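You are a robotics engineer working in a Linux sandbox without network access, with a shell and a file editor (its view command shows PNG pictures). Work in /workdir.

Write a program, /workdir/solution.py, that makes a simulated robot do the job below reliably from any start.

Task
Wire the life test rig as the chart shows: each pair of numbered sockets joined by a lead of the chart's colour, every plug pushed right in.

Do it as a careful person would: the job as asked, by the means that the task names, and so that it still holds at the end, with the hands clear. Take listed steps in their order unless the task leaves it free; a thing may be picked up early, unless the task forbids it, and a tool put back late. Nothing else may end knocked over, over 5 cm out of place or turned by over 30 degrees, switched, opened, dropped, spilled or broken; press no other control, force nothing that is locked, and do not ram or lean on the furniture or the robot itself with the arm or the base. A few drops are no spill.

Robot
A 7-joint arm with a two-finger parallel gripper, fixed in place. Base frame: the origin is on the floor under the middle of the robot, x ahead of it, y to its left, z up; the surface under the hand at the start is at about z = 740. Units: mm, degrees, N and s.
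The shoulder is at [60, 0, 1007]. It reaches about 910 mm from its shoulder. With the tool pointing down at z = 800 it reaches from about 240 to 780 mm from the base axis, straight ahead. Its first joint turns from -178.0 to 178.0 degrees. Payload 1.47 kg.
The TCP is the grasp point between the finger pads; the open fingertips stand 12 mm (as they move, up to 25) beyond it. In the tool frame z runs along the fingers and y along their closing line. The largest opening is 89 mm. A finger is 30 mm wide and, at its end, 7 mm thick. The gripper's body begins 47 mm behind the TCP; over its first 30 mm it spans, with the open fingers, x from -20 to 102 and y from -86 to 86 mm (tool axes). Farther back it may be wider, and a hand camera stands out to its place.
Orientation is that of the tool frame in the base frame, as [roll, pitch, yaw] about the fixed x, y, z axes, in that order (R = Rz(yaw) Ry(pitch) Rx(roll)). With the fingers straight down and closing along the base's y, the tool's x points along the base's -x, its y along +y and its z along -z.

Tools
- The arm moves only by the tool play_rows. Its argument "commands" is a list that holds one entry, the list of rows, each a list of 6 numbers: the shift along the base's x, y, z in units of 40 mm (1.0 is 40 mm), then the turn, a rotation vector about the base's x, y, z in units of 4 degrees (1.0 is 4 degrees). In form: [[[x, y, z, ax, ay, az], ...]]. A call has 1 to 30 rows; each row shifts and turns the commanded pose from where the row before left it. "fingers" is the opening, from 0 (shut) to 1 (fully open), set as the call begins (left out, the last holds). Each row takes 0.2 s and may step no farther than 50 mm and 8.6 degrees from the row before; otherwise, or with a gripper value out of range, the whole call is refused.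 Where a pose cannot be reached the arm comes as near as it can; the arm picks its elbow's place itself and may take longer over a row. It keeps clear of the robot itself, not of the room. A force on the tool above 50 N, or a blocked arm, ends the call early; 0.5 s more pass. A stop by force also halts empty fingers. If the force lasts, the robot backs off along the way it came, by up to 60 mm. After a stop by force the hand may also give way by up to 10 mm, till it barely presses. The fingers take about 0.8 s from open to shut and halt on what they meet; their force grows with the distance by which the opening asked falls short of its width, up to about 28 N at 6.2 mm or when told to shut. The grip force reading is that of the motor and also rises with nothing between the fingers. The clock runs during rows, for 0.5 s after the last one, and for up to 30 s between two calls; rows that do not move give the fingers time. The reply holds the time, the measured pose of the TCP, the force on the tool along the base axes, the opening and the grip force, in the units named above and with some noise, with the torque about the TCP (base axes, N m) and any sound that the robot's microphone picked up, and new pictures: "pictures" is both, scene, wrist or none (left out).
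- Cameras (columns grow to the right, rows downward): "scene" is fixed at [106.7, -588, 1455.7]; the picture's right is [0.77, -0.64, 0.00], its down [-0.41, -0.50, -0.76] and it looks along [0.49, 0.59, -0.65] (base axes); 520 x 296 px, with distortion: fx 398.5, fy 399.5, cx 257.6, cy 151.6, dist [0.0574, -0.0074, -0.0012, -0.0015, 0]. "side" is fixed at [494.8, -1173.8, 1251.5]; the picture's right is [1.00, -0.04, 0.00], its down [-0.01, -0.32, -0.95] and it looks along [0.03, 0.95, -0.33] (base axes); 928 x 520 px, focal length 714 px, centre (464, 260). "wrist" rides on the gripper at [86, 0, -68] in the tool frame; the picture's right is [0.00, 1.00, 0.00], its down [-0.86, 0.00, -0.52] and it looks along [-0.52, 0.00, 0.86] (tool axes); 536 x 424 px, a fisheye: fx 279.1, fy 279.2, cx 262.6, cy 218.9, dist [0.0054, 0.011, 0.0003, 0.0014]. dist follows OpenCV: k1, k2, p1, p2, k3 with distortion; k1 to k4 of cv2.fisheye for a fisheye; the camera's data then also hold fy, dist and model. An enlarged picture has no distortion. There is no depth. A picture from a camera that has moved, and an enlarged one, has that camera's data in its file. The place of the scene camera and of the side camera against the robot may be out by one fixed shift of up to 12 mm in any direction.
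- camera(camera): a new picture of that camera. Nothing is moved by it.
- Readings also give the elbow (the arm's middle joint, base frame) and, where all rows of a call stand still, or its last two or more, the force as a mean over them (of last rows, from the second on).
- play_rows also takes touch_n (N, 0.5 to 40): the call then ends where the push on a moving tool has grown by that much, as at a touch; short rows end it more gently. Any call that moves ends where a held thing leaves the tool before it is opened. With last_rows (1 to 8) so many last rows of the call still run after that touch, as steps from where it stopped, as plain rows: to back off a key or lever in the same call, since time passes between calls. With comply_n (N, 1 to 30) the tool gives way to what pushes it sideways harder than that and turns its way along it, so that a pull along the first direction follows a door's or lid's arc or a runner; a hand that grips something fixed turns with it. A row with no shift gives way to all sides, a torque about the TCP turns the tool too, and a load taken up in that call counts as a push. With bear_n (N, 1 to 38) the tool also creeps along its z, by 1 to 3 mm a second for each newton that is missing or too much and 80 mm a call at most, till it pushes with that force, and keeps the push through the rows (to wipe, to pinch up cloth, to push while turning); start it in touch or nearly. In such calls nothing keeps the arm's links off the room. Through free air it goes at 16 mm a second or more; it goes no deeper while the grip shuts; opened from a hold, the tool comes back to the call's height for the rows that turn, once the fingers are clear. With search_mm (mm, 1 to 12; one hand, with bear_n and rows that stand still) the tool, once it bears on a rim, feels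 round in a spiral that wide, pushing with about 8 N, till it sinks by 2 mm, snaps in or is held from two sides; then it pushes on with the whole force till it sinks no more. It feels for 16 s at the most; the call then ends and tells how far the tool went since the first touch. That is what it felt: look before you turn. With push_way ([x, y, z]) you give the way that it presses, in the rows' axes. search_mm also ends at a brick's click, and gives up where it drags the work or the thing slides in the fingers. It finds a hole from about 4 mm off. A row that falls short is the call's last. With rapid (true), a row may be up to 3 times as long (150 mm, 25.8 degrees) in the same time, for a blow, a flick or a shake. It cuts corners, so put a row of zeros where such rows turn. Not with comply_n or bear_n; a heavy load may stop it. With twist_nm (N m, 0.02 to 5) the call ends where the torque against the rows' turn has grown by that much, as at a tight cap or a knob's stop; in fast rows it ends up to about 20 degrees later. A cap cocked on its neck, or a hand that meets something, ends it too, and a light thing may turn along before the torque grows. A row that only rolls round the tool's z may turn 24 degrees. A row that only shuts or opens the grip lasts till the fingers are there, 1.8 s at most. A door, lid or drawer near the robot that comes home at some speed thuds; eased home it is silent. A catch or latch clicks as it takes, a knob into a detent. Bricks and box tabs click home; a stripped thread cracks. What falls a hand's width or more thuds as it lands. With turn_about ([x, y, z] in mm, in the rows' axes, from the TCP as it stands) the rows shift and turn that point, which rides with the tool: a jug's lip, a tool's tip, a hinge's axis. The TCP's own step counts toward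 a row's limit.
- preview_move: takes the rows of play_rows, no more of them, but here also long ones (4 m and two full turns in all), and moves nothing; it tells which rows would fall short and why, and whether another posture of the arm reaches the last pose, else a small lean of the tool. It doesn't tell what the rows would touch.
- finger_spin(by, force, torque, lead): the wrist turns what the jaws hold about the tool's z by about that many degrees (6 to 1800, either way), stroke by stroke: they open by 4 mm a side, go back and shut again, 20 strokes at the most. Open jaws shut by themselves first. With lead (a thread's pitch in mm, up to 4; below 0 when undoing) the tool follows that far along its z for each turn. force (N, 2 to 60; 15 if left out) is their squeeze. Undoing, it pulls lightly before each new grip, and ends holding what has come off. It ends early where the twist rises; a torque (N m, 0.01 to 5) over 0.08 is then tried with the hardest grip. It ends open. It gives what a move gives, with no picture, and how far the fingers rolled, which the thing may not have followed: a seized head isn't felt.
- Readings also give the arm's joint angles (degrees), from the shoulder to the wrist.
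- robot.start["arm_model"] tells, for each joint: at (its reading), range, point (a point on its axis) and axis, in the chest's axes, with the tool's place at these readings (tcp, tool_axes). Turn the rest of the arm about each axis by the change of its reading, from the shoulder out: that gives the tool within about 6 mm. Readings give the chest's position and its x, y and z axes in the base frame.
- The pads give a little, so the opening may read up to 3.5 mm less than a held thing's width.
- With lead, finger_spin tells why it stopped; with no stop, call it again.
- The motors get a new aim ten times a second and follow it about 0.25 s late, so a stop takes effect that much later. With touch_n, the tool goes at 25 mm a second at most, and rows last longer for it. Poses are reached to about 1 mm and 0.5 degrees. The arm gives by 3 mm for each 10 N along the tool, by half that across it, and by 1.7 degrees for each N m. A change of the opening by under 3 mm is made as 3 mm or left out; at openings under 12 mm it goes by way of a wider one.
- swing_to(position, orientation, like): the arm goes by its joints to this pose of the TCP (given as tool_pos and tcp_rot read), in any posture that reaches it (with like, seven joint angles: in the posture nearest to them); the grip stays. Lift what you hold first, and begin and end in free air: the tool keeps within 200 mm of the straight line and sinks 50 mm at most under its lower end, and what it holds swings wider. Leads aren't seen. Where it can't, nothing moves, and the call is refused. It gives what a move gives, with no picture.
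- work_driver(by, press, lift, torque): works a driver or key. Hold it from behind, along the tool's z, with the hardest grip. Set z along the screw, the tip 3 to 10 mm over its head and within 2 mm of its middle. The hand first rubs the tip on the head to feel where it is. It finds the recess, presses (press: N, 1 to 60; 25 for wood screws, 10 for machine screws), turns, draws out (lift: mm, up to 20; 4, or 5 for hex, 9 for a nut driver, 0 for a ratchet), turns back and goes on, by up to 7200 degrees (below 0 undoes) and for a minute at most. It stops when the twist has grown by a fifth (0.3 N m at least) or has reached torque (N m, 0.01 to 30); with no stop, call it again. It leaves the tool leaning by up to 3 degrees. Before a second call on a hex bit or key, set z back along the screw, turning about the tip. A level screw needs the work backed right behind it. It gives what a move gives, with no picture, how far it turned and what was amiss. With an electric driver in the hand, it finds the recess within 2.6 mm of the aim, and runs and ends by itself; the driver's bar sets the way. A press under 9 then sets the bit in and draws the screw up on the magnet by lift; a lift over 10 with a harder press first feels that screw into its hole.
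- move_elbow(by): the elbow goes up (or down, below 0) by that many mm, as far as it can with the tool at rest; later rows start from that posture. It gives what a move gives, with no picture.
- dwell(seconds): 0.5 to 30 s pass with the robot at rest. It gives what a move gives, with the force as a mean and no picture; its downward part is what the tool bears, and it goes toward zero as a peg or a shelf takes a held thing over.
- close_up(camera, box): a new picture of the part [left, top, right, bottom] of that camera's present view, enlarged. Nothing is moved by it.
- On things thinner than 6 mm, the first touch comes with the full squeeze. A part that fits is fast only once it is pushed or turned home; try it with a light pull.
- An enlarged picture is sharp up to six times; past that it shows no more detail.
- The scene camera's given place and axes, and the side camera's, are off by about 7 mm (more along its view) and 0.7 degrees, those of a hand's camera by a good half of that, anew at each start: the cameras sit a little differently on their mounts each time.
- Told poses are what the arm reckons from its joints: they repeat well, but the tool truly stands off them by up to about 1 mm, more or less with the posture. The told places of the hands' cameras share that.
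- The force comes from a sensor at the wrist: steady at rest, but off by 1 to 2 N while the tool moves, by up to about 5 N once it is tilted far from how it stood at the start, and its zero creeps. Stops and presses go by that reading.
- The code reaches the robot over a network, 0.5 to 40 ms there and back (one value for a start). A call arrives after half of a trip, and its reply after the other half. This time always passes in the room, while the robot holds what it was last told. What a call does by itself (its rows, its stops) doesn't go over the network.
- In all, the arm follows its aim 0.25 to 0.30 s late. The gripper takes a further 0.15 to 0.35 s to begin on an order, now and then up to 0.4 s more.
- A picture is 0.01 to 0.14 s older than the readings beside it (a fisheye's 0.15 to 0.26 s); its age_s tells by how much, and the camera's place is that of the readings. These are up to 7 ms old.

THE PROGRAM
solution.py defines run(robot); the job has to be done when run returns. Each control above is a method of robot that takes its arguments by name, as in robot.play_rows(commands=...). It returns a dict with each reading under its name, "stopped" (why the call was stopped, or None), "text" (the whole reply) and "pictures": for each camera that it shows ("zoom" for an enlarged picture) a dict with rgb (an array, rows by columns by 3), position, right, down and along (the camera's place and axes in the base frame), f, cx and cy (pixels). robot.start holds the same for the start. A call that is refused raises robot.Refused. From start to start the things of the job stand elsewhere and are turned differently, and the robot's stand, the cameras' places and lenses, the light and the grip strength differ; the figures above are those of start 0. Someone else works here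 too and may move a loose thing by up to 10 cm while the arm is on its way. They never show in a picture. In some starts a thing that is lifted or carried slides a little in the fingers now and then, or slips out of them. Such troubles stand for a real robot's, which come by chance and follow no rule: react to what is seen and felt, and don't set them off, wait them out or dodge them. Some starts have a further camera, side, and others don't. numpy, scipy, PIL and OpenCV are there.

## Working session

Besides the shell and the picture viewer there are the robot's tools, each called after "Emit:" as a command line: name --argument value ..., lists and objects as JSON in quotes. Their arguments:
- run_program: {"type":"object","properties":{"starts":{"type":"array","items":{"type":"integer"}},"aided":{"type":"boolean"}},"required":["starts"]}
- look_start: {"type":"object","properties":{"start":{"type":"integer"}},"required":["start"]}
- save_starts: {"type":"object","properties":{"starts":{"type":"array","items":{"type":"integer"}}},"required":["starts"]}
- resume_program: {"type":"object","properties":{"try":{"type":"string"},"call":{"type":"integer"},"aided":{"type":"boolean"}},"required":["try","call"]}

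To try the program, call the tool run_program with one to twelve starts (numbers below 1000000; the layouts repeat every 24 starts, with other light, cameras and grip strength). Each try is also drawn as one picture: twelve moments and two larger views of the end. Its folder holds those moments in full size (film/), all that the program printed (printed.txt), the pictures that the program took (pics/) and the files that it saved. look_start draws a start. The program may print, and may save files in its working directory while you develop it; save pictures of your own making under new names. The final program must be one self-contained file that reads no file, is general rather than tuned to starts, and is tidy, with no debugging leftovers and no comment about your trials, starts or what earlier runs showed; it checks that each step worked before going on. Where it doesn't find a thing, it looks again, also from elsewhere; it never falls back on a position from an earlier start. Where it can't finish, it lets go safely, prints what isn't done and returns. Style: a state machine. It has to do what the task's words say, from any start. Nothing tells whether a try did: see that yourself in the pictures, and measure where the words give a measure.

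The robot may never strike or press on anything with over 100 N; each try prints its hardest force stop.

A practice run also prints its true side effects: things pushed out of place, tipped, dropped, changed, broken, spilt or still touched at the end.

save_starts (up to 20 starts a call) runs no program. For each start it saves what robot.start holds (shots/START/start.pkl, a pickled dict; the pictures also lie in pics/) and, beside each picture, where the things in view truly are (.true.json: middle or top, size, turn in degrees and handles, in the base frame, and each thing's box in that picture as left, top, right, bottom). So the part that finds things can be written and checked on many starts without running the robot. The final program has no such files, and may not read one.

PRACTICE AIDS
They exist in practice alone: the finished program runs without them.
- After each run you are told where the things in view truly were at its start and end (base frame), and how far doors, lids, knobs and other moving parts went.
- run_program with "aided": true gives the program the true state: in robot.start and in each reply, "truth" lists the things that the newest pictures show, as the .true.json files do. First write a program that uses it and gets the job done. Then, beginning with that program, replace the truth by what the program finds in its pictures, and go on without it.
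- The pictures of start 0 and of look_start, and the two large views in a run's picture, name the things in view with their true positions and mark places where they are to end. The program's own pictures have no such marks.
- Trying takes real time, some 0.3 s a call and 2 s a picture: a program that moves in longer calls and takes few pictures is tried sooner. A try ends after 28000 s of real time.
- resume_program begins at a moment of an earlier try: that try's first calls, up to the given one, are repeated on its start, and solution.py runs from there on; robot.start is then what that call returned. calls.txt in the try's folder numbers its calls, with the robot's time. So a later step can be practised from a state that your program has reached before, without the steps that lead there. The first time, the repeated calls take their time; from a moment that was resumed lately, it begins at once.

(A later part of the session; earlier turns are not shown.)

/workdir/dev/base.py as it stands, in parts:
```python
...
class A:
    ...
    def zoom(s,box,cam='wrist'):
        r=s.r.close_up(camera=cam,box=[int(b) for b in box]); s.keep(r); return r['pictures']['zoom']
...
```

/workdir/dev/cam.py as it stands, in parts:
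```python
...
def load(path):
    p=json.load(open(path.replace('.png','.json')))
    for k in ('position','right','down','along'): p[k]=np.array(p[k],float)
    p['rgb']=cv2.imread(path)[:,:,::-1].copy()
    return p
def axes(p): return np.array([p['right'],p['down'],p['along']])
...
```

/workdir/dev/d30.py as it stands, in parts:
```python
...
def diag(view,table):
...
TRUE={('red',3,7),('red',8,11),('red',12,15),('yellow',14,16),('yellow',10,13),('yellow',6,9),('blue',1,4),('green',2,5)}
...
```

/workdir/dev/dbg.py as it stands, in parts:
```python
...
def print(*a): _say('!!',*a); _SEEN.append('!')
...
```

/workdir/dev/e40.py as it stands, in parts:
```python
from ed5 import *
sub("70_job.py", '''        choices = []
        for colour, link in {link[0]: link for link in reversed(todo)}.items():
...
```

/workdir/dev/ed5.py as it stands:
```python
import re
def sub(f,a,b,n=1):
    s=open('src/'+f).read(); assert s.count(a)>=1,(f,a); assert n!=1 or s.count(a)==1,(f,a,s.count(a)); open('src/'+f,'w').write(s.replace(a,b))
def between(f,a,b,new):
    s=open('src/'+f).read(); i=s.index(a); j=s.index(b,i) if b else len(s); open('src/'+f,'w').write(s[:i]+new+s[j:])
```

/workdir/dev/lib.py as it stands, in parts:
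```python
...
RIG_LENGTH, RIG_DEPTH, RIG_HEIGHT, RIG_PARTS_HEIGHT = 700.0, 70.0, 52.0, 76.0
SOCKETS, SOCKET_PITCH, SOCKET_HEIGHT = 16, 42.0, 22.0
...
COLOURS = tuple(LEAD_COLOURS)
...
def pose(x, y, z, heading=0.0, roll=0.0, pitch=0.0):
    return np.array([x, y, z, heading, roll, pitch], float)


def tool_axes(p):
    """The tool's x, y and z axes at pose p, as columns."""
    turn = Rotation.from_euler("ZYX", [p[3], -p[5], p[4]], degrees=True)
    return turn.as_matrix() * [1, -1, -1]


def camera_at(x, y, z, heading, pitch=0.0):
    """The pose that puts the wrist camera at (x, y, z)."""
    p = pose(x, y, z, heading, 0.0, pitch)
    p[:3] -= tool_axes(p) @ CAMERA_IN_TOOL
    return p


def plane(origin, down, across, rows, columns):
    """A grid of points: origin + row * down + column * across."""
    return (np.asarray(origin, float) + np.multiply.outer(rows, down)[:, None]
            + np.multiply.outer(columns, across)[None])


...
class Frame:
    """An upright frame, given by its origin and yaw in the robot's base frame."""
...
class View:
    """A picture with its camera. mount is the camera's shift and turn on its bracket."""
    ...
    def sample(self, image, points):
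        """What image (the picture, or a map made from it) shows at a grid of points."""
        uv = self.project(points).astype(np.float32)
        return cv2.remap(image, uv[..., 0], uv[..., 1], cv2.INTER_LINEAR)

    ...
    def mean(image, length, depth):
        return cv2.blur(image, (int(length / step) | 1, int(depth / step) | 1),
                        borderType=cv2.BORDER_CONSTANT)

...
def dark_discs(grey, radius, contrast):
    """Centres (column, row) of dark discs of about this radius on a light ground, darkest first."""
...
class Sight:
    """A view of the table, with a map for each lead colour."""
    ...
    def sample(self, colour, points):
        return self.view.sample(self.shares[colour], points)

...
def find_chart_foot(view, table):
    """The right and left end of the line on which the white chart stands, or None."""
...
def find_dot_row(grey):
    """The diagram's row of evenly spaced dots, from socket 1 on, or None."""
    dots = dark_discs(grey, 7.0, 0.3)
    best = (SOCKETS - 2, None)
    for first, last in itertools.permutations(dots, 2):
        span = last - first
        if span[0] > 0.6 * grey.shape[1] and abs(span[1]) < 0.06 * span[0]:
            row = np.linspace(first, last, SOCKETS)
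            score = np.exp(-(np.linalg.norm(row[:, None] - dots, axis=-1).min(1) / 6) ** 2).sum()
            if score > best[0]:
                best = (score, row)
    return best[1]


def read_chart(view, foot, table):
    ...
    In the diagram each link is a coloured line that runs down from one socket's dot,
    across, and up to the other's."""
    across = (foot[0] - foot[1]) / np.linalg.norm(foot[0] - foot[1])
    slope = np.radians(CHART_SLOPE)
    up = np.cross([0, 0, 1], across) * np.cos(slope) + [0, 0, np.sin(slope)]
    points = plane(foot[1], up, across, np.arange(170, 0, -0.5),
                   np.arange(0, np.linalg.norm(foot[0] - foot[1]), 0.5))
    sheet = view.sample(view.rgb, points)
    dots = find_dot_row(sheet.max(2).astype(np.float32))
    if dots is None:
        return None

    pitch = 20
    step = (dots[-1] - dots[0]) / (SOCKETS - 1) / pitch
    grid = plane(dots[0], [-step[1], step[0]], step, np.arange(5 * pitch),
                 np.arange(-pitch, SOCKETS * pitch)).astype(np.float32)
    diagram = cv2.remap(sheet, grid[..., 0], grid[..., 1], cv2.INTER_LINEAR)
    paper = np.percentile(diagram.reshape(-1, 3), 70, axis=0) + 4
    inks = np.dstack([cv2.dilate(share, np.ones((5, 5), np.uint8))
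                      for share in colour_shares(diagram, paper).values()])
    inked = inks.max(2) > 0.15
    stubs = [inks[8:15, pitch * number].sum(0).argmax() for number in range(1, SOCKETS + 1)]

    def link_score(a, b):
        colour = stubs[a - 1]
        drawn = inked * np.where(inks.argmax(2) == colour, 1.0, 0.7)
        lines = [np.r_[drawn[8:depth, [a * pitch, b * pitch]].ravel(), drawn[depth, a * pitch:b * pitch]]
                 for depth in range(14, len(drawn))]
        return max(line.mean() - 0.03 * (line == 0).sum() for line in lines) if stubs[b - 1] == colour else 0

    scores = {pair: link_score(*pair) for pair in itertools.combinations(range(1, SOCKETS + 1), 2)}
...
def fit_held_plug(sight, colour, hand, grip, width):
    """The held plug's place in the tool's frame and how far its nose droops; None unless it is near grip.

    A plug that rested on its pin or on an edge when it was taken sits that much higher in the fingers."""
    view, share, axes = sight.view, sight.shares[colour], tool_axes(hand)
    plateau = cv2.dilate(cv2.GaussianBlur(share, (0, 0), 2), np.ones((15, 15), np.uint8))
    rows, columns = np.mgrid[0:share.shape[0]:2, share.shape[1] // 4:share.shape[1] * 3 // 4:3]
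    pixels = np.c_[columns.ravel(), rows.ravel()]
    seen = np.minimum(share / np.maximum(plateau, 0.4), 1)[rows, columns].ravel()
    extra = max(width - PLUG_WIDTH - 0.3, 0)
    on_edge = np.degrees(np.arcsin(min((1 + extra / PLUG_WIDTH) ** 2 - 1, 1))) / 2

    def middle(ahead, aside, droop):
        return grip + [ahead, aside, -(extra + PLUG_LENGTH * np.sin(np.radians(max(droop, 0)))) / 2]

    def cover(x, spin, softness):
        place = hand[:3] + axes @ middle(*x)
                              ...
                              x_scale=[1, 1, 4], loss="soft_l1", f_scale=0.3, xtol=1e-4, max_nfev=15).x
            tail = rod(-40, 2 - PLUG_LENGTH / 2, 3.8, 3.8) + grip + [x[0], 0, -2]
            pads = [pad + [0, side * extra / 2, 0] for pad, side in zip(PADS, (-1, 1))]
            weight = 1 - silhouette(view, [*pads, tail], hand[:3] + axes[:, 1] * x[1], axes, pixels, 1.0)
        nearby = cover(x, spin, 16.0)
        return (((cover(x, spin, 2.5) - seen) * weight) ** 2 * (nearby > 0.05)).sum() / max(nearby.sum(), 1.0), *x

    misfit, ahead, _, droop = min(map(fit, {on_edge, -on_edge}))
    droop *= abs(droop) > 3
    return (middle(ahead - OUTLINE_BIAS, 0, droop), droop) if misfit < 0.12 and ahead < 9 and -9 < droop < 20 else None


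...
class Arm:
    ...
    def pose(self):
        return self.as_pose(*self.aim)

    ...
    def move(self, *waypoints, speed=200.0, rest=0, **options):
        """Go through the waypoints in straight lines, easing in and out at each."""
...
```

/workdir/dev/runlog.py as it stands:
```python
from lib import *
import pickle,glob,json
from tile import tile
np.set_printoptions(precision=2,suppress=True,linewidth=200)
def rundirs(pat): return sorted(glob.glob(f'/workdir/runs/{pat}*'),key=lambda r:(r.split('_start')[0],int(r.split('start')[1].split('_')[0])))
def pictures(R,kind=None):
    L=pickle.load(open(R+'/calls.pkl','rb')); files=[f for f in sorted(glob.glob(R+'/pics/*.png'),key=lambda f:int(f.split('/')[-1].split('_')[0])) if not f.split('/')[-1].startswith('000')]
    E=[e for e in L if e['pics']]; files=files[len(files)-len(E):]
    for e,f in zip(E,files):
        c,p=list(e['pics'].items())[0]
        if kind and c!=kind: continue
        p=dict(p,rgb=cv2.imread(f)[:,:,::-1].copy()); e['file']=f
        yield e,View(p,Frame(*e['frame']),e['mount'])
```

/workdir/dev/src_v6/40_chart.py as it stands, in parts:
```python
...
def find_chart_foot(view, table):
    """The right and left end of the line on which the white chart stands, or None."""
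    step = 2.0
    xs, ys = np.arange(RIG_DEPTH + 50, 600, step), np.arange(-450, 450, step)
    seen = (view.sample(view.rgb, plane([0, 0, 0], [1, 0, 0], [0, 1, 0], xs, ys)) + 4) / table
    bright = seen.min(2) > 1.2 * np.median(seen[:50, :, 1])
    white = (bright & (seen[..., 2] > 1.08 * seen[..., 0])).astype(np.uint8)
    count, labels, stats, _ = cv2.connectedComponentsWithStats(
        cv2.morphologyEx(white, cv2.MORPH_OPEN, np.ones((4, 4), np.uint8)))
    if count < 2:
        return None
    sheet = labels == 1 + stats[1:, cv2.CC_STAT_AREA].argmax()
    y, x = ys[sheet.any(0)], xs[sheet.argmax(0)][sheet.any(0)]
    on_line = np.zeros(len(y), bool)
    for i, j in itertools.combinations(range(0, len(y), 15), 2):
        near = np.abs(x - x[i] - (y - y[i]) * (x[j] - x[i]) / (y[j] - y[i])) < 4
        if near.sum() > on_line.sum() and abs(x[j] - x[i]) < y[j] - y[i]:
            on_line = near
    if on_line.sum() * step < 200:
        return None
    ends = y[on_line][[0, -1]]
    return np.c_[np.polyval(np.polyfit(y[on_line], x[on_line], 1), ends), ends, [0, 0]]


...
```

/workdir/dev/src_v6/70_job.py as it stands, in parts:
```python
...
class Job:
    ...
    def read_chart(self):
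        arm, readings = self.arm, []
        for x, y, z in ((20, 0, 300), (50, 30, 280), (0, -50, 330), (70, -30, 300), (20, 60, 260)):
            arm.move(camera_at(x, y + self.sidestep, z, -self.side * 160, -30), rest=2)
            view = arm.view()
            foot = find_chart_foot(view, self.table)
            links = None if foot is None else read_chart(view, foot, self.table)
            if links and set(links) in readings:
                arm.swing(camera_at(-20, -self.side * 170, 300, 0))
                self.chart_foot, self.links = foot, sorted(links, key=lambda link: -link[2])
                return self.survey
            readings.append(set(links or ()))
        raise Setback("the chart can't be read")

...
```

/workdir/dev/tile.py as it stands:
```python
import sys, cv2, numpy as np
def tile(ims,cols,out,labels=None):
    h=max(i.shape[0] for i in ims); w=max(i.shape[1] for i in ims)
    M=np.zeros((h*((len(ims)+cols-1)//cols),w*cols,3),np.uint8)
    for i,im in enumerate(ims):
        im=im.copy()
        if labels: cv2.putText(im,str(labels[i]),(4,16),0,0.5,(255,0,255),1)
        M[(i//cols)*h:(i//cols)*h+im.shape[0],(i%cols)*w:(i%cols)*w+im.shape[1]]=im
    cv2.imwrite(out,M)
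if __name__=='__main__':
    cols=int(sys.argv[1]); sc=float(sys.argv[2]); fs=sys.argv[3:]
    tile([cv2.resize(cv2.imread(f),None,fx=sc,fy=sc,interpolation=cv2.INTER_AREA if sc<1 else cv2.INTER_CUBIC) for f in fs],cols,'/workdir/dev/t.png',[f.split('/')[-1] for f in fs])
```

View /workdir/dev/t.png

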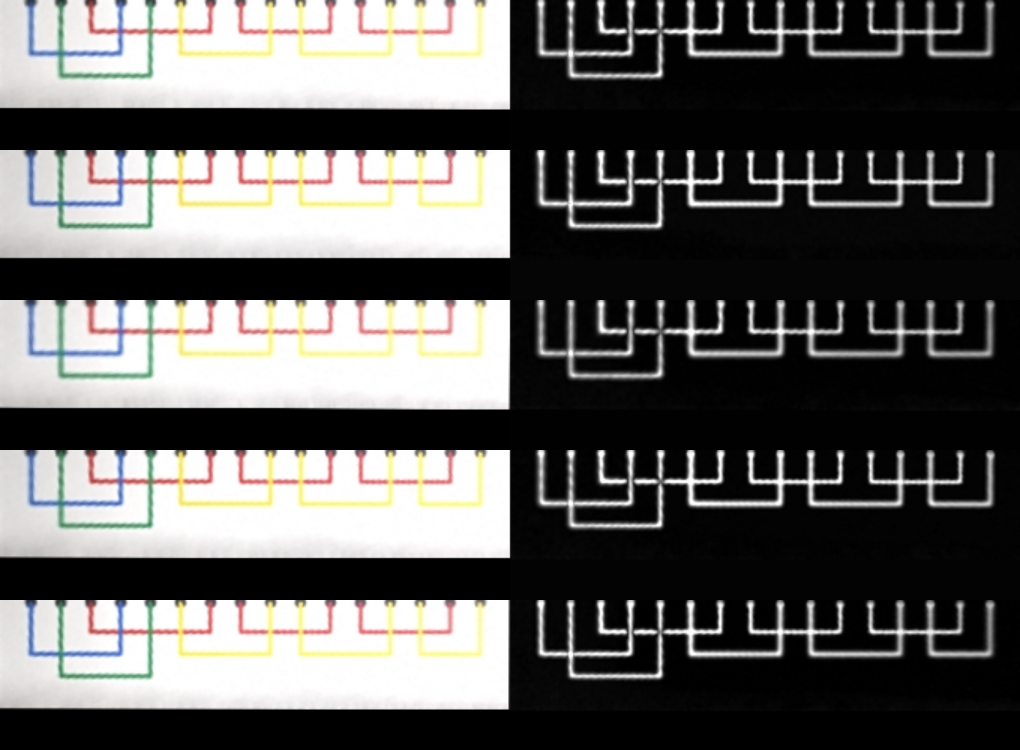

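```bash
cd /workdir/dev; cat > mkchart.py <<'EOF'
from runlog import *
import os
out=[];seen=set()
for R in rundirs('0')[::-1]:
    s=R.split('start')[1]
    if s in seen or not os.path.exists(R+'/calls.pkl'): continue
    try:
        n=0
        for e,v in pictures(R):
            if e['state']=='survey': break
            if e['state']=='read_chart' and e['job'].get('table') is not None: out.append((s,v.picture,e['frame'],e['mount'],e['job']['table'],e['job'].get('side'))); n+=1
        if n: seen.add(s)
    except Exception as x: print(R,x)
pickle.dump(out,open('charts.pkl','wb')); print(len(out),len(seen))
EOF
python3 mkchart.py 2>&1 | tail -3; cat > d31.py <<'EOF'
from runlog import *
C=pickle.load(open('charts.pkl','rb')); done=set()
for s,p,f,m,t,side in C:
    if s in done: continue
    v=View(p,Frame(*f),m); foot=find_chart_foot(v,t)
    if foot is None: continue
    done.add(s)
    tb=np.median(v.sample(v.rgb,plane([0,0,0],[1,0,0],[0,1,0],np.arange(120,220,2.),np.arange(-300,300,2.))).reshape(-1,3),0)
    pts=np.linspace(foot[0],foot[1],50)[3:-3]
    pa=v.sample(v.rgb,(pts+[8,0,0])[None])[0]; be=v.sample(v.rgb,(pts-[8,0,0])[None])[0]
    print(s,side,foot[:,:2].round().astype(int).ravel(),'tab',tb.astype(int),'paper/tab',np.percentile(pa,10,axis=0)/tb,'before/tab',np.percentile(be,80,axis=0)/tb)
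EOF
python3 d31.py
```

```text
138 53
5036 1 [ 293 -180  297  248] tab [125 111  89] paper/tab [1.34 1.49 1.74] before/tab [0.86 0.89 0.9 ]
5035 1 [ 306 -212  306  214] tab [104  98  81] paper/tab [1.55 1.68 1.94] before/tab [0.96 0.98 0.99]
5034 1 [ 307 -214  308  216] tab [108 102  81] paper/tab [1.44 1.54 1.84] before/tab [0.85 0.85 0.88]
5033 1 [ 306 -212  305  216] tab [82 74 62] paper/tab [1.76 1.91 2.21] before/tab [1.   1.01 1.04]
5032 1 [ 301 -196  307  234] tab [121 107  81] paper/tab [1.61 1.77 2.12] before/tab [1.01 1.01 1.02]
5031 1 [ 296 -200  310  230] tab [88 79 58] paper/tab [1.7  1.86 2.26] before/tab [0.98 0.99 1.03]
5030 1 [ 308 -204  305  224] tab [143 124  91] paper/tab [1.25 1.36 1.6 ] before/tab [0.9  0.9  0.91]
5029 1 [ 309 -212  299  218] tab [102  95  77] paper/tab [1.58 1.72 2.  ] before/tab [0.97 0.97 0.98]
5028 1 [ 306 -186  301  244] tab [137 123  95] paper/tab [1.45 1.58 1.88] before/tab [0.93 0.95 0.97]
5025 1 [ 304 -236  308  194] tab [137 127 107] paper/tab [1.55 1.66 1.95] before/tab [1.01 0.99 1.01]
5023 -1 [ 305 -212  307  216] tab [127 104  73] paper/tab [1.48 1.66 1.99] before/tab [1.08 1.11 1.13]
5022 1 [ 298 -234  299  194] tab [107  94  75] paper/tab [1.58 1.74 2.09] before/tab [0.95 0.97 0.99]
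142 1 [ 302 -188  309  244] tab [93 87 74] paper/tab [1.65 1.77 2.09] before/tab [1.   1.   1.01]
135 1 [ 295 -200  310  230] tab [113 101  79] paper/tab [1.56 1.68 2.02] before/tab [1.01 1.01 1.05]
134 1 [ 308 -204  305  224] tab [105  97  75] paper/tab [1.33 1.46 1.68] before/tab [0.89 0.91 0.91]
133 1 [ 309 -212  299  218] tab [119 107  83] paper/tab [1.55 1.66 1.96] before/tab [1.   1.   1.01]
132 1 [ 306 -190  303  240] tab [92 85 64] paper/tab [1.45 1.61 1.98] before/tab [0.9  0.93 0.95]
131 1 [ 305 -212  308  216] tab [111 100  82] paper/tab [1.44 1.57 1.87] before/tab [0.92 0.93 0.94]
128 1 [ 296 -188  303  242] tab [102  94  78] paper/tab [1.51 1.63 1.88] before/tab [0.92 0.93 0.93]
126 1 [ 299 -234  300  194] tab [107  94  73] paper/tab [1.41 1.56 1.86] before/tab [0.92 0.95 0.95]
124 1 [ 302 -190  295  238] tab [104  95  83] paper/tab [1.51 1.66 1.96] before/tab [0.97 1.   1.04]
121 1 [ 306 -212  307  216] tab [143 124  98] paper/tab [1.47 1.6  1.89] before/tab [0.97 0.98 1.  ]
4005 1 [ 306 -198  309  230] tab [143 122  94] paper/tab [1.33 1.45 1.72] before/tab [0.86 0.86 0.86]
3003 -1 [ 303 -206  294  224] tab [116 101  79] paper/tab [1.55 1.73 2.03] before/tab [1.02 1.04 1.04]
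2002 1 [ 298 -216  298  212] tab [113 102  77] paper/tab [1.4  1.5  1.79] before/tab [0.85 0.85 0.85]
1001 1 [ 306 -212  306  214] tab [101  90  70] paper/tab [1.63 1.75 2.09] before/tab [1.03 1.03 1.05]
47 1 [ 308 -214  295  216] tab [106  94  72] paper/tab [1.62 1.79 2.14] before/tab [0.93 0.96 0.99]
46 1 [ 301 -186  307  242] tab [109  99  81] paper/tab [1.59 1.73 1.98] before/tab [1.03 1.04 1.02]
44 1 [ 294 -180  297  250] tab [99 88 69] paper/tab [1.39 1.53 1.8 ] before/tab [0.87 0.91 0.92]
43 1 [ 306 -210  307  218] tab [105  93  74] paper/tab [1.45 1.59 1.85] before/tab [0.94 0.97 0.96]
42 1 [ 308 -212  308  218] tab [117 102  75] paper/tab [1.46 1.59 1.9 ] before/tab [0.89 0.88 0.89]
34 1 [ 298 -216  298  214] tab [88 79 64] paper/tab [1.32 1.44 1.69] before/tab [0.84 0.84 0.86]
31 1 [ 304 -210  304  214] tab [91 77 58] paper/tab [1.9  2.09 2.5 ] before/tab [1.14 1.16 1.19]
24 1 [ 306 -210  306  216] tab [100  91  74] paper/tab [1.49 1.62 1.91] before/tab [0.9  0.89 0.91]
23 -1 [ 307 -214  295  216] tab [99 87 70] paper/tab [1.55 1.71 2.08] before/tab [1.02 1.04 1.08]
22 1 [ 302 -186  309  242] tab [130 115  94] paper/tab [1.47 1.59 1.84] before/tab [0.95 0.95 0.95]
20 1 [ 294 -180  298  250] tab [114 101  82] paper/tab [1.45 1.59 1.88] before/tab [0.84 0.87 0.89]
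19 1 [ 306 -212  306  214] tab [122 109  86] paper/tab [1.51 1.62 1.9 ] before/tab [1.02 1.02 1.05]
18 1 [ 306 -212  306  214] tab [113 104  83] paper/tab [1.46 1.56 1.83] before/tab [0.93 0.91 0.94]
10 1 [ 297 -218  294  210] tab [118 114  89] paper/tab [1.52 1.63 1.94] before/tab [0.85 0.84 0.85]
7 -1 [ 306 -212  307  218] tab [89 78 58] paper/tab [1.64 1.85 2.2 ] before/tab [1.02 1.06 1.09]
0 -1 [ 307 -214  309  218] tab [127 110  87] paper/tab [1.39 1.53 1.84] before/tab [0.87 0.89 0.91]
17 1 [ 307 -214  306  216] tab [107  94  72] paper/tab [1.54 1.67 1.96] before/tab [1.   1.01 1.02]
16 1 [ 301 -198  308  232] tab [106  93  69] paper/tab [1.42 1.59 1.9 ] before/tab [0.95 0.99 1.  ]
15 1 [ 296 -198  312  232] tab [118 111  87] paper/tab [1.53 1.66 1.98] before/tab [0.96 0.96 0.99]
14 1 [ 306 -202  303  224] tab [104  92  71] paper/tab [1.47 1.6  1.88] before/tab [0.89 0.9  0.91]
13 1 [ 308 -214  299  216] tab [132 123 106] paper/tab [1.47 1.58 1.82] before/tab [1.01 1.02 1.04]
12 1 [ 304 -188  301  240] tab [131 119  90] paper/tab [1.27 1.39 1.68] before/tab [0.93 0.94 0.97]
11 1 [ 305 -212  307  218] tab [103  98  78] paper/tab [1.56 1.68 2.02] before/tab [0.9  0.9  0.92]
9 1 [ 302 -234  306  194] tab [83 77 64] paper/tab [1.71 1.82 2.16] before/tab [0.99 0.97 1.  ]
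8 1 [ 296 -186  303  242] tab [112 100  86] paper/tab [1.45 1.57 1.78] before/tab [0.96 0.98 0.97]
6 1 [ 300 -236  302  194] tab [101  86  67] paper/tab [1.38 1.52 1.79] before/tab [0.9  0.91 0.93]
5 1 [ 299 -164  300  266] tab [100  89  70] paper/tab [1.53 1.63 1.91] before/tab [0.97 0.97 0.99]
```

```bash
cd /workdir/dev; cat > d32.py <<'EOF'
from runlog import *
C=[c for c in pickle.load(open('charts.pkl','rb')) if c[0]=='5025']; ims=[]
for s,p,f,m,table,side in C[:6]:
    view=View(p,Frame(*f),m); step=2.0
    xs, ys = np.arange(RIG_DEPTH + 50, 600, step), np.arange(-450, 450, step)
    rgb=view.sample(view.rgb, plane([0, 0, 0], [1, 0, 0], [0, 1, 0], xs, ys)); seen = (rgb + 4) / table
    bright = seen.min(2) > 1.2 * np.median(seen[:50, :, 1])
    white = (bright & (seen[..., 2] > 1.08 * seen[..., 0])).astype(np.uint8)
    im=rgb[:,:,::-1].copy(); im[white>0]=(255,0,255); ims.append(im); print(table,find_chart_foot(view,table))
tile(ims,3,'t.png')
EOF
python3 d32.py
```

```text
[197. 185. 161.] [[ 303.87 -236.      0.  ]
 [ 307.59  194.      0.  ]]
[197. 185. 161.] None
[197. 185. 161.] None
[197. 185. 161.] [[ 303.99 -132.      0.  ]
 [ 307.82  196.      0.  ]]
[197. 185. 161.] [[ 304.09 -238.      0.  ]
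 [ 307.95  192.      0.  ]]
[173. 162. 141.] None
```

View /workdir/dev/t.png

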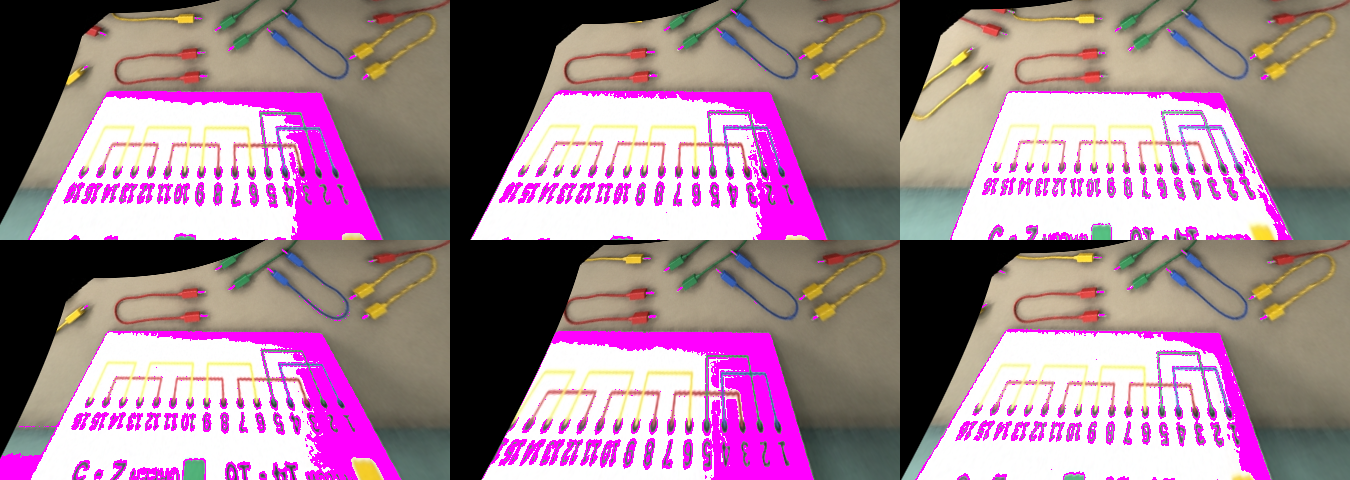

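```bash
cd /workdir/dev; cat > e41.py <<'EOF'
from ed5 import *
sub("40_chart.py","xs, ys)) + 4) / table","xs, ys)) + 4.0) / table")
sub("70_job.py",'''((20, 0, 300), (50, 30, 280), (0, -50, 330), (70, -30, 300), (20, 60, 260)):
            arm.move(camera_at(x, y + self.sidestep, z, -self.side * 160, -30), rest=2)''','''((20, 20, 300), (50, 50, 280), (0, 0, 330), (70, 30, 300), (20, 60, 260)):
            arm.move(camera_at(x, -self.side * (y + self.sidestep), z, -self.side * 160, -30), rest=2)''')
EOF
python3 e41.py; ./build.sh dbg.py
cat > d33.py <<'EOF'
from d30 import *
from multiprocessing import Pool
C=pickle.load(open('charts.pkl','rb'))
def job(a):
    i,(gain,blur,noise)=a; s,p,f,m,t,side=C[i]; rng=np.random.default_rng(i)
    im=p['rgb'].astype(np.float32)*gain
    if blur: im=cv2.GaussianBlur(im,(0,0),blur)
    im=np.clip(im+rng.normal(0,noise,im.shape),0,255).astype(np.uint8)
    return diag(View(dict(p,rgb=im),Frame(*f),m),t*gain)[0]
if __name__=='__main__':
  with Pool(8) as P:
    for k in ((1,0,0),(1.25,0,0),(1.5,0,0),(0.55,0,0),(1,0.7,0),(1,0,5),(0.7,0.5,4)):
        r=P.map(job,[(i,k) for i in range(len(C))]); print(k,Counter(r),[C[i][0] for i,x in enumerate(r) if x!='ok'][:16])
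EOF
OMP_NUM_THREADS=1 python3 d33.py; nproc; cat mkzoom.py; cat ../runs/028_start5022/pics/519_zoom.json
```

```text
1350 ../solution.py
(1, 0, 0) Counter({'ok': 132, 'nodots': 6}) ['5025', '5025', '5025', '5025', '5025', '5025']
(1.25, 0, 0) Counter({'ok': 98, 'nodots': 33, 'nolinks': 7}) ['5030', '5025', '5025', '5025', '5025', '5025', '5025', '5025', '5025', '5025', '5025', '5025', '5025', '5025', '5025', '5025']
(1.5, 0, 0) Counter({'nodots': 71, 'ok': 60, 'nolinks': 4, 'nofoot': 3}) ['5034', '5034', '5032', '5030', '5030', '5028', '5028', '5025', '5025', '5025', '5025', '5025', '5025', '5025', '5025', '5025']
(0.55, 0, 0) Counter({'ok': 132, 'nodots': 6}) ['5025', '5025', '5025', '5025', '5025', '5025']
(1, 0.7, 0) Counter({'ok': 114, 'nodots': 24}) ['5025', '5025', '5025', '5025', '5025', '5025', '5025', '5025', '5025', '5023', '5023', '135', '121', '121', '3003', '2002']
(1, 0, 5) Counter({'ok': 132, 'nodots': 6}) ['5025', '5025', '5025', '5025', '5025', '5025']
(0.7, 0.5, 4) Counter({'ok': 130, 'nodots': 8}) ['5025', '5025', '5025', '5025', '5025', '5025', '2002', '20']
2
from runlog import *
out=[]
for R in rundirs('022')+rundirs('023')+rundirs('024'):
    try: L=pickle.load(open(R+'/calls.pkl','rb'))
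    except Exception as x: print(R,x); continue
    byn={e['n']:e for e in L}
    for e,v in pictures(R,'zoom'):
        n=e['n']; ins=[]
        k=n+1
        while k in byn and byn[k]['state']=='insert': ins.append(byn[k]); k+=1
        s=[x for x in ins if 'search_mm' in x['kw']]
        snap=any('snap' in (x['reply'].get('heard') or '') for x in ins)
        out.append(dict(run=R.split('/')[-1],n=n,view=v,hand=e['hand'],grip=e['job']['grip'],table=e['job']['table'],colour=e['job']['link'][0],socket=e['job']['socket'],
            search=[(x['hand'],x['reply'].get('the tool went since the first touch'),x['reply']['stopped']) for x in s],snap=snap,width=byn[n-1]['reply'].get('width')))
pickle.dump(out,open('zooms.pkl','wb')); print(len(out),sum(o['snap'] for o in out),out[0]['view'].rgb.shape,out[0]['view'].focal)
{"position": [488.6, 406.4, 869.3], "right": [-0.0095, -0.9999, -0.0045], "down": [-0.8558, 0.0059, 0.5174], "along": [-0.5173, 0.0087, -0.8558], "f": 911.7, "cx": 270.1, "cy": 99.8, "age_s": 0.227}
```

```bash
cd /workdir/dev; cat > d34.py <<'EOF'
from d30 import *
C=pickle.load(open('charts.pkl','rb')); ims=[]; lab=[]
for gain,skip in ((1,1),(1.25,6)):
  k=0
  for i,(s,p,f,m,t,side) in enumerate(C):
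    im=np.clip(p['rgb']*float(gain),0,255).astype(np.uint8)
    r,g=diag(View(dict(p,rgb=im),Frame(*f),m),t*gain)
    if r=='nodots':
        k+=1
        if k%skip: continue
        d=dark_discs(g['g'],7.0,0.3); im=np.repeat(g['g'].astype(np.uint8)[...,None],3,2)
        for c in d: cv2.circle(im,tuple(c.round().astype(int)),9,(0,0,255),1)
        ims.append(cv2.resize(im[60:260],None,fx=.7,fy=.7,interpolation=cv2.INTER_AREA)); lab.append(f'{s} {gain} n={len(d)}')
tile(ims[:12],2,'t.png',lab)
EOF
python3 d34.py
```

```text
(no output)
```

View /workdir/dev/t.png

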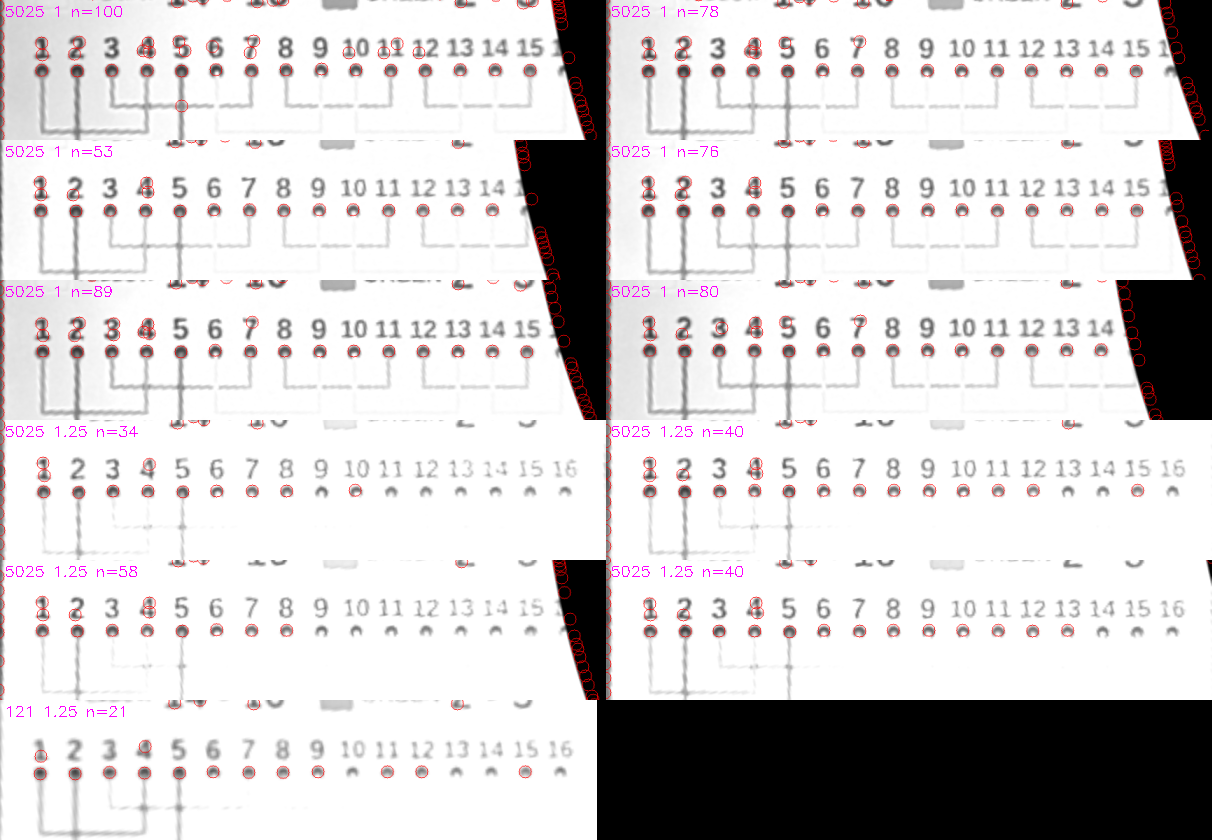

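```bash
cd /workdir/dev; cat > d35.py <<'EOF'
import sys,re
src=open('lib.py').read()
from runlog import pickle,np,cv2,Counter
from d30 import TRUE
from multiprocessing import Pool
C=pickle.load(open('charts.pkl','rb'))
C=[c for i,c in enumerate(C) if (c[0]=='5025' and i%3==0) or (c[0]!='5025' and i%2==0)]
def variant(a):
    ch,th,ink=a; s=src.replace('sheet.max(2)',ch).replace('dark_discs(grey, 7.0, 0.3)',f'dark_discs(grey, 7.0, {th})').replace('inks.max(2) > 0.15',f'inks.max(2) > {ink}'); G={'__name__':'lib'}; exec(s,G); out=[]
    for gain,blur,noise in ((1,0,0),(1.25,0,0),(1.5,0,0),(1,0.8,0),(0.6,0.5,5)):
        r=Counter()
        for i,(s,p,f,m,t,side) in enumerate(C):
            im=p['rgb'].astype(np.float32)*gain
            if blur: im=cv2.GaussianBlur(im,(0,0),blur)
            im=np.clip(im+np.random.default_rng(i).normal(0,noise,im.shape),0,255).astype(np.uint8)
            v=G['View'](dict(p,rgb=im),G['Frame'](*f),m); foot=G['find_chart_foot'](v,t*gain)
            L=None if foot is None else G['read_chart'](v,foot,t*gain)
            r['ok' if L and set(L)==TRUE else 'WRONG' if L else 'foot' if foot is None else 'no']+=1
        out.append(dict(r))
    return a,out
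with Pool(2) as P:
    for r in P.imap(variant,[('sheet.mean(2)',0.3,0.15),('sheet.mean(2)',0.2,0.15),('sheet.min(2)',0.3,0.15),('sheet.min(2)',0.3,0.1)]): print(*r,flush=True)
EOF
time OMP_NUM_THREADS=1 python3 d35.py
```

```text
('sheet.mean(2)', 0.3, 0.15) [{'ok': 59, 'no': 4}, {'ok': 49, 'no': 14}, {'ok': 36, 'no': 26, 'foot': 1}, {'ok': 56, 'no': 7}, {'ok': 59, 'no': 4}]
('sheet.mean(2)', 0.2, 0.15) [{'ok': 60, 'no': 3}, {'ok': 49, 'no': 14}, {'ok': 37, 'no': 24, 'foot': 1, 'WRONG': 1}, {'ok': 59, 'no': 4}, {'ok': 60, 'no': 3}]
('sheet.min(2)', 0.3, 0.15) [{'ok': 60, 'no': 3}, {'ok': 49, 'no': 14}, {'ok': 37, 'no': 25, 'foot': 1}, {'ok': 58, 'no': 5}, {'ok': 59, 'no': 4}]
('sheet.min(2)', 0.3, 0.1) [{'ok': 60, 'no': 3}, {'ok': 55, 'no': 8}, {'ok': 41, 'no': 20, 'foot': 1, 'WRONG': 1}, {'ok': 59, 'no': 4}, {'ok': 59, 'no': 4}]
real	2m21.685s
user	4m14.177s
sys	0m9.117s
```

```bash
cd /workdir/dev; cat > e42.py <<'EOF'
from ed5 import *
sub("40_chart.py",'''    inked = inks.max(2) > 0.15
    stubs = [inks[8:15, pitch * number].sum(0).argmax() for number in range(1, SOCKETS + 1)]
''','''    under_dots = inks[8:15, pitch::pitch].mean(0)
    stubs = under_dots.argmax(1)
    inked = inks.max(2) > min(0.15, 0.5 * under_dots.max(1).min())
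''')
sub("40_chart.py","sheet.max(2)","sheet.mean(2)")
sub("40_chart.py","dark_discs(grey, 7.0, 0.3)","dark_discs(grey, 7.0, 0.2)")
EOF
python3 e42.py; ./build.sh dbg.py; sed -i "s/\[('sheet.mean(2)',0.3,0.15).*0.1)\])/[('sheet.mean(2)',0.2,0.15)])/" d35.py; OMP_NUM_THREADS=1 python3 d35.py
cat > d36.py <<'EOF'
from runlog import *
import lib
# the held-plug fit on an untraced run, with the calibration of a traced run of the same start
def load(R,T):
    L=pickle.load(open(T+'/calls.pkl','rb')); e=L[-1]; fr=Frame(*e['frame']); 
    z=[(x,v) for x,v in pictures(T,'zoom')][0]; v0=View(z[1].picture,fr); h0=z[0]['hand']; A0=tool_axes(h0)
    for f in sorted(glob.glob(R+'/pics/*zoom.png')):
        p=dict(json.load(open(f[:-3]+'json')),rgb=cv2.imread(f)[:,:,::-1].copy()); v=View(p,fr)
        A=v.axes.T@v0.axes@A0; pos=v.place-A@((v0.place-h0[:3])@A0)
        h,pi,ro=Rotation.from_matrix(A*[1,-1,-1]).as_euler('ZYX',degrees=True)
        yield f,Sight(View(p,fr,e['mount']),e['job']['table']),pose(*pos,h,ro,-pi)
if __name__=='__main__':
    ims=[]
    for s in ('5022','5023'):
        for f,sight,hand in list(load(f'../runs/028_start{s}',f'../runs/029_start{s}'))[14:]:
            r=fit_held_plug(sight,'blue',hand,np.array([6,0,19.3]),13.0); print(f[-25:],r)
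            if r is None: ims.append(np.hstack([sight.view.rgb[:,:,::-1],np.repeat((sight.shares['blue']*255).astype(np.uint8)[...,None],3,2)])[::2,::2])
    tile(ims,3,'t.png')
EOF
python3 d36.py
```

```text
1351 ../solution.py
('sheet.mean(2)', 0.2, 0.15) [{'ok': 60, 'no': 3}, {'ok': 59, 'no': 4}, {'ok': 47, 'no': 14, 'foot': 1, 'WRONG': 1}, {'ok': 60, 'no': 3}, {'ok': 60, 'no': 3}]
art5022/pics/480_zoom.png (array([ 7.03,  0.  , 19.3 ]), np.float64(0.0))
art5022/pics/519_zoom.png (array([ 6.22,  0.  , 19.3 ]), np.float64(0.0))
art5022/pics/540_zoom.png None
art5022/pics/569_zoom.png (array([ 3.66,  0.  , 18.25]), np.float64(4.0041038713027275))
art5022/pics/591_zoom.png (array([ 6.14,  0.  , 19.3 ]), np.float64(0.0))
art5022/pics/614_zoom.png None
art5022/pics/644_zoom.png (array([ 2.22,  0.  , 19.3 ]), np.float64(0.0))
art5022/pics/670_zoom.png None
art5022/pics/692_zoom.png None
art5022/pics/722_zoom.png (array([ 3.08,  0.  , 18.31]), np.float64(3.768412559412232))
art5022/pics/745_zoom.png (array([ 6.84,  0.  , 19.3 ]), np.float64(0.0))
art5023/pics/502_zoom.png (array([ 8.14,  0.  , 15.89]), np.float64(13.155334335439425))
art5023/pics/540_zoom.png (array([ 6.97,  0.  , 18.48]), np.float64(3.140253126726698))
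art5023/pics/557_zoom.png None
art5023/pics/580_zoom.png (array([ 4.62,  0.  , 19.3 ]), np.float64(0.0))
```

View /workdir/dev/t.png

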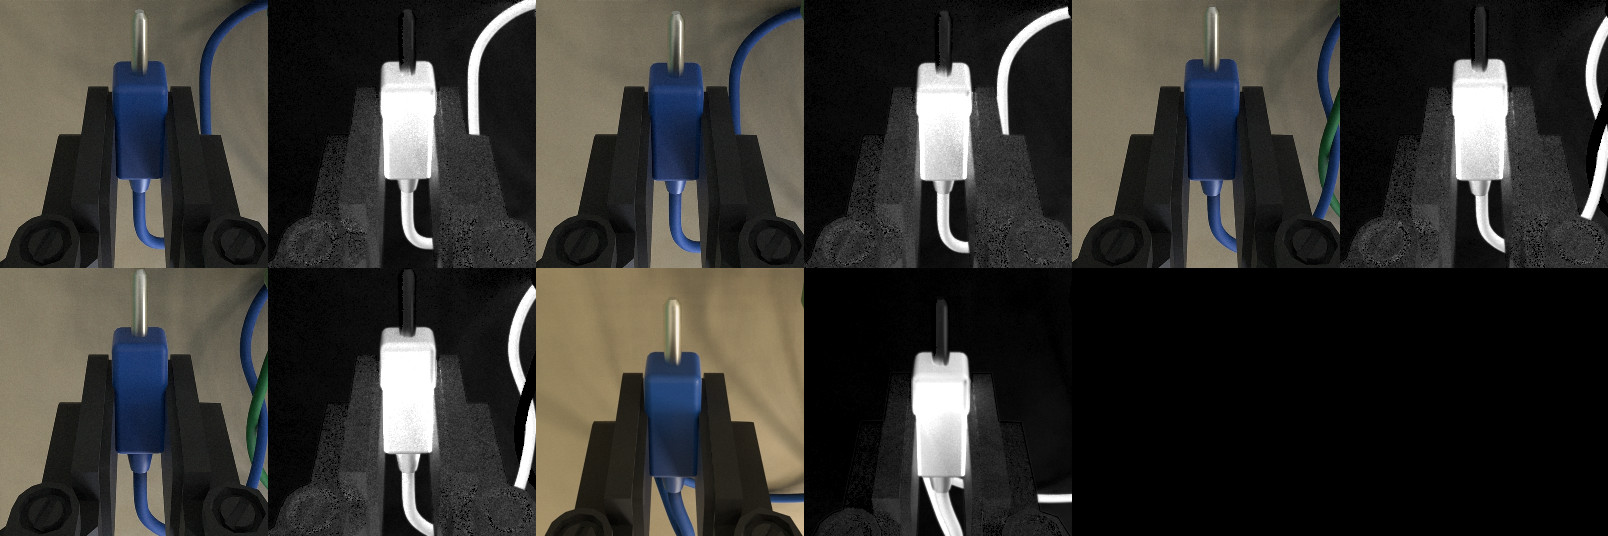

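```bash
cd /workdir/dev; sed -i "s/rundirs('022')+rundirs('023')+rundirs('024')/rundirs('025')+rundirs('027')+rundirs('029')/" mkzoom.py; python3 mkzoom.py; cat > d37.py <<'EOF'
import sys
from d36 import *
from multiprocessing import Pool
src=open('lib.py').read()
Z=pickle.load(open('zooms.pkl','rb'))
Z=[z for i,z in enumerate(Z) if z['colour']=='blue' or i%5==0 or not z['search']]
D=[(z['run'][-9:]+':%d'%z['n'],Sight(z['view'],z['table']),z['colour'],z['hand'],z['grip'],z['width'],bool(z['search'])) for z in Z]
D+=[(f[-22:-9],s,'blue',h,np.array([6,0,19.3]),13.,True) for f,s,h in list(load('../runs/028_start5022','../runs/029_start5022'))[14:]]
def variant(rep):
    s=src.replace("    droop *= abs(droop) > 3\n","    return misfit,ahead,droop\n")
    for a,b in rep: assert a in s,a; s=s.replace(a,b)
    G={'__name__':'lib'}; exec(s,G)
    return np.array([G['fit_held_plug'](*d[1:6]) for d in D])
V=[[],[("np.maximum(plateau, 0.4)","np.maximum(plateau, max(0.75 * plateau.max(), 0.4))")]]
if __name__=='__main__':
    with Pool(2) as P: R=P.map(variant,V)
    ok=np.array([d[6] for d in D]); col=np.array([d[2] for d in D])
    for r in R:
        print({c:np.percentile(r[ok&(col==c),0],[50,90,100]).round(3).tolist() for c in COLOURS})
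        print(' rejected',np.sort(r[~ok,0]))
    for c in COLOURS:
        d=(R[1]-R[0])[ok&(col==c)]; print(c,len(d),'diff ahead,droop',d[:,1:].mean(0),d[:,1:].std(0),'droop med/mad',[(np.median(r[ok&(col==c),2]).round(2),np.median(abs(r[ok&(col==c),2])).round(2)) for r in R])
EOF
time OMP_NUM_THREADS=1 python3 d37.py
```

```text
567 543 (536, 536, 3) [911.7 911.7]
{'red': [0.01, 0.019, 0.045], 'yellow': [0.009, 0.014, 0.031], 'green': [0.009, 0.01, 0.016], 'blue': [0.01, 0.022, 0.083]}
 rejected [0.07 0.26]
{'red': [0.015, 0.034, 0.071], 'yellow': [0.015, 0.032, 0.045], 'green': [0.011, 0.017, 0.021], 'blue': [0.007, 0.012, 0.066]}
 rejected [0.07 0.26]
red 37 diff ahead,droop [-0.   -0.04] [0.01 0.06] droop med/mad [(np.float64(0.0), np.float64(0.15)), (np.float64(0.0), np.float64(0.12))]
yellow 44 diff ahead,droop [-0.   -0.04] [0.01 0.07] droop med/mad [(np.float64(0.26), np.float64(0.26)), (np.float64(0.17), np.float64(0.17))]
green 15 diff ahead,droop [-0.   -0.04] [0.   0.05] droop med/mad [(np.float64(0.14), np.float64(0.25)), (np.float64(0.1), np.float64(0.24))]
blue 80 diff ahead,droop [-0.31 -2.19] [1.28 9.29] droop med/mad [(np.float64(1.43), np.float64(1.43)), (np.float64(1.4), np.float64(1.4))]
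real	1m6.022s
user	1m59.620s
sys	0m1.347s
```

```bash
cd /workdir/dev; cat > d38.py <<'EOF'
from d37 import *
import d37
A=("np.maximum(plateau, 0.4)","np.maximum(plateau, max(0.75 * plateau.max(), 0.4))")
B=("seen = np.minimum(share / np.maximum(plateau, 0.4), 1)[rows, columns].ravel()","seen = np.clip(2 * share / np.maximum(plateau, max(0.6 * plateau.max(), 0.4)) - 0.5, 0, 1)[rows, columns].ravel()")
C=("seen = np.minimum(share / np.maximum(plateau, 0.4), 1)[rows, columns].ravel()","seen = np.clip(2.5 * share / np.maximum(plateau, 0.55) - 0.75, 0, 1)[rows, columns].ravel()")
V=[[],[A],[B],[C]]
if __name__=='__main__':
    with Pool(2) as P: R=np.array(P.map(variant,V))
    ok=np.array([d[6] for d in D]); col=np.array([d[2] for d in D])
    for r in R: print({c:np.percentile(r[ok&(col==c),0],[50,90,100]).round(3).tolist() for c in COLOURS},{c:(float(np.median(r[col==c,2]).round(2)),float(np.median((r-R[0])[col==c,1]).round(2))) for c in COLOURS})
    for i,d in enumerate(D):
        if np.abs(R[:,i,2]).max()>3: print(d[0],d[2],'droop',R[:,i,2],'ahead',R[:,i,1])
EOF
time OMP_NUM_THREADS=1 python3 d38.py
```

```text
{'red': [0.01, 0.019, 0.045], 'yellow': [0.009, 0.014, 0.031], 'green': [0.009, 0.01, 0.016], 'blue': [0.01, 0.022, 0.083]} {'red': (0.0, 0.0), 'yellow': (0.26, 0.0), 'green': (0.11, 0.0), 'blue': (1.43, 0.0)}
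{'red': [0.015, 0.034, 0.071], 'yellow': [0.015, 0.032, 0.045], 'green': [0.011, 0.017, 0.021], 'blue': [0.007, 0.012, 0.066]} {'red': (0.0, -0.0), 'yellow': (0.17, -0.0), 'green': (0.03, -0.0), 'blue': (1.4, -0.0)}
{'red': [0.007, 0.018, 0.051], 'yellow': [0.006, 0.011, 0.03], 'green': [0.006, 0.008, 0.011], 'blue': [0.007, 0.017, 0.074]} {'red': (0.04, 0.02), 'yellow': (0.47, 0.03), 'green': (0.32, 0.04), 'blue': (1.82, 0.05)}
{'red': [0.007, 0.014, 0.045], 'yellow': [0.007, 0.009, 0.027], 'green': [0.007, 0.008, 0.011], 'blue': [0.007, 0.018, 0.075]} {'red': (0.08, 0.03), 'yellow': (0.51, 0.03), 'green': (0.38, 0.05), 'blue': (1.88, 0.05)}
5_start31:551 blue droop [3.7  3.69 4.39 4.48] ahead [2.57 2.57 2.64 2.64]
_start121:347 yellow droop [3.77 3.77 4.03 4.06] ahead [1.31 1.31 1.33 1.33]
_start121:558 green droop [-34.25 -34.05 -32.25 -34.24] ahead [-1.82  7.01 -1.9  -1.9 ]
_start124:623 blue droop [5.28 0.95 1.21 1.3 ] ahead [2.42 1.41 1.45 1.45]
_start126:276 red droop [2.86 2.65 3.05 3.1 ] ahead [0.81 0.79 0.82 0.82]
_start131:297 red droop [0.27 0.29 5.39 5.4 ] ahead [4.23 4.17 4.8  4.81]
_start134:109 yellow droop [10.3  10.32 10.52 10.58] ahead [2.8  2.78 2.81 2.82]
_start135:315 yellow droop [5.97 5.97 6.1  6.11] ahead [2.12 2.12 2.13 2.13]
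start5023:461 blue droop [6.76 6.72 6.86 6.94] ahead [2.16 2.15 2.14 2.14]
start5023:483 blue droop [3.52 3.48 3.87 3.88] ahead [1.59 1.58 1.64 1.65]
start5034:549 blue droop [5.89 5.88 6.17 6.24] ahead [3.97 3.96 4.01 4.02]
5022/pics/540 blue droop [49.22  3.97  4.18  4.25] ahead [7.32 1.17 1.18 1.19]
5022/pics/569 blue droop [4.   4.   4.13 4.12] ahead [-1.44 -1.44 -1.43 -1.43]
5022/pics/614 blue droop [49.35  4.19  4.35  4.38] ahead [6.94 0.78 0.77 0.77]
5022/pics/670 blue droop [49.    6.56  6.71  6.78] ahead [7.88 2.06 2.06 2.07]
5022/pics/692 blue droop [49.   11.89 49.03 49.02] ahead [7.88 2.69 7.81 7.81]
5022/pics/722 blue droop [3.77 3.76 3.96 3.98] ahead [-2.02 -2.02 -2.   -2.  ]
real	2m17.234s
user	4m16.518s
sys	0m1.293s
```

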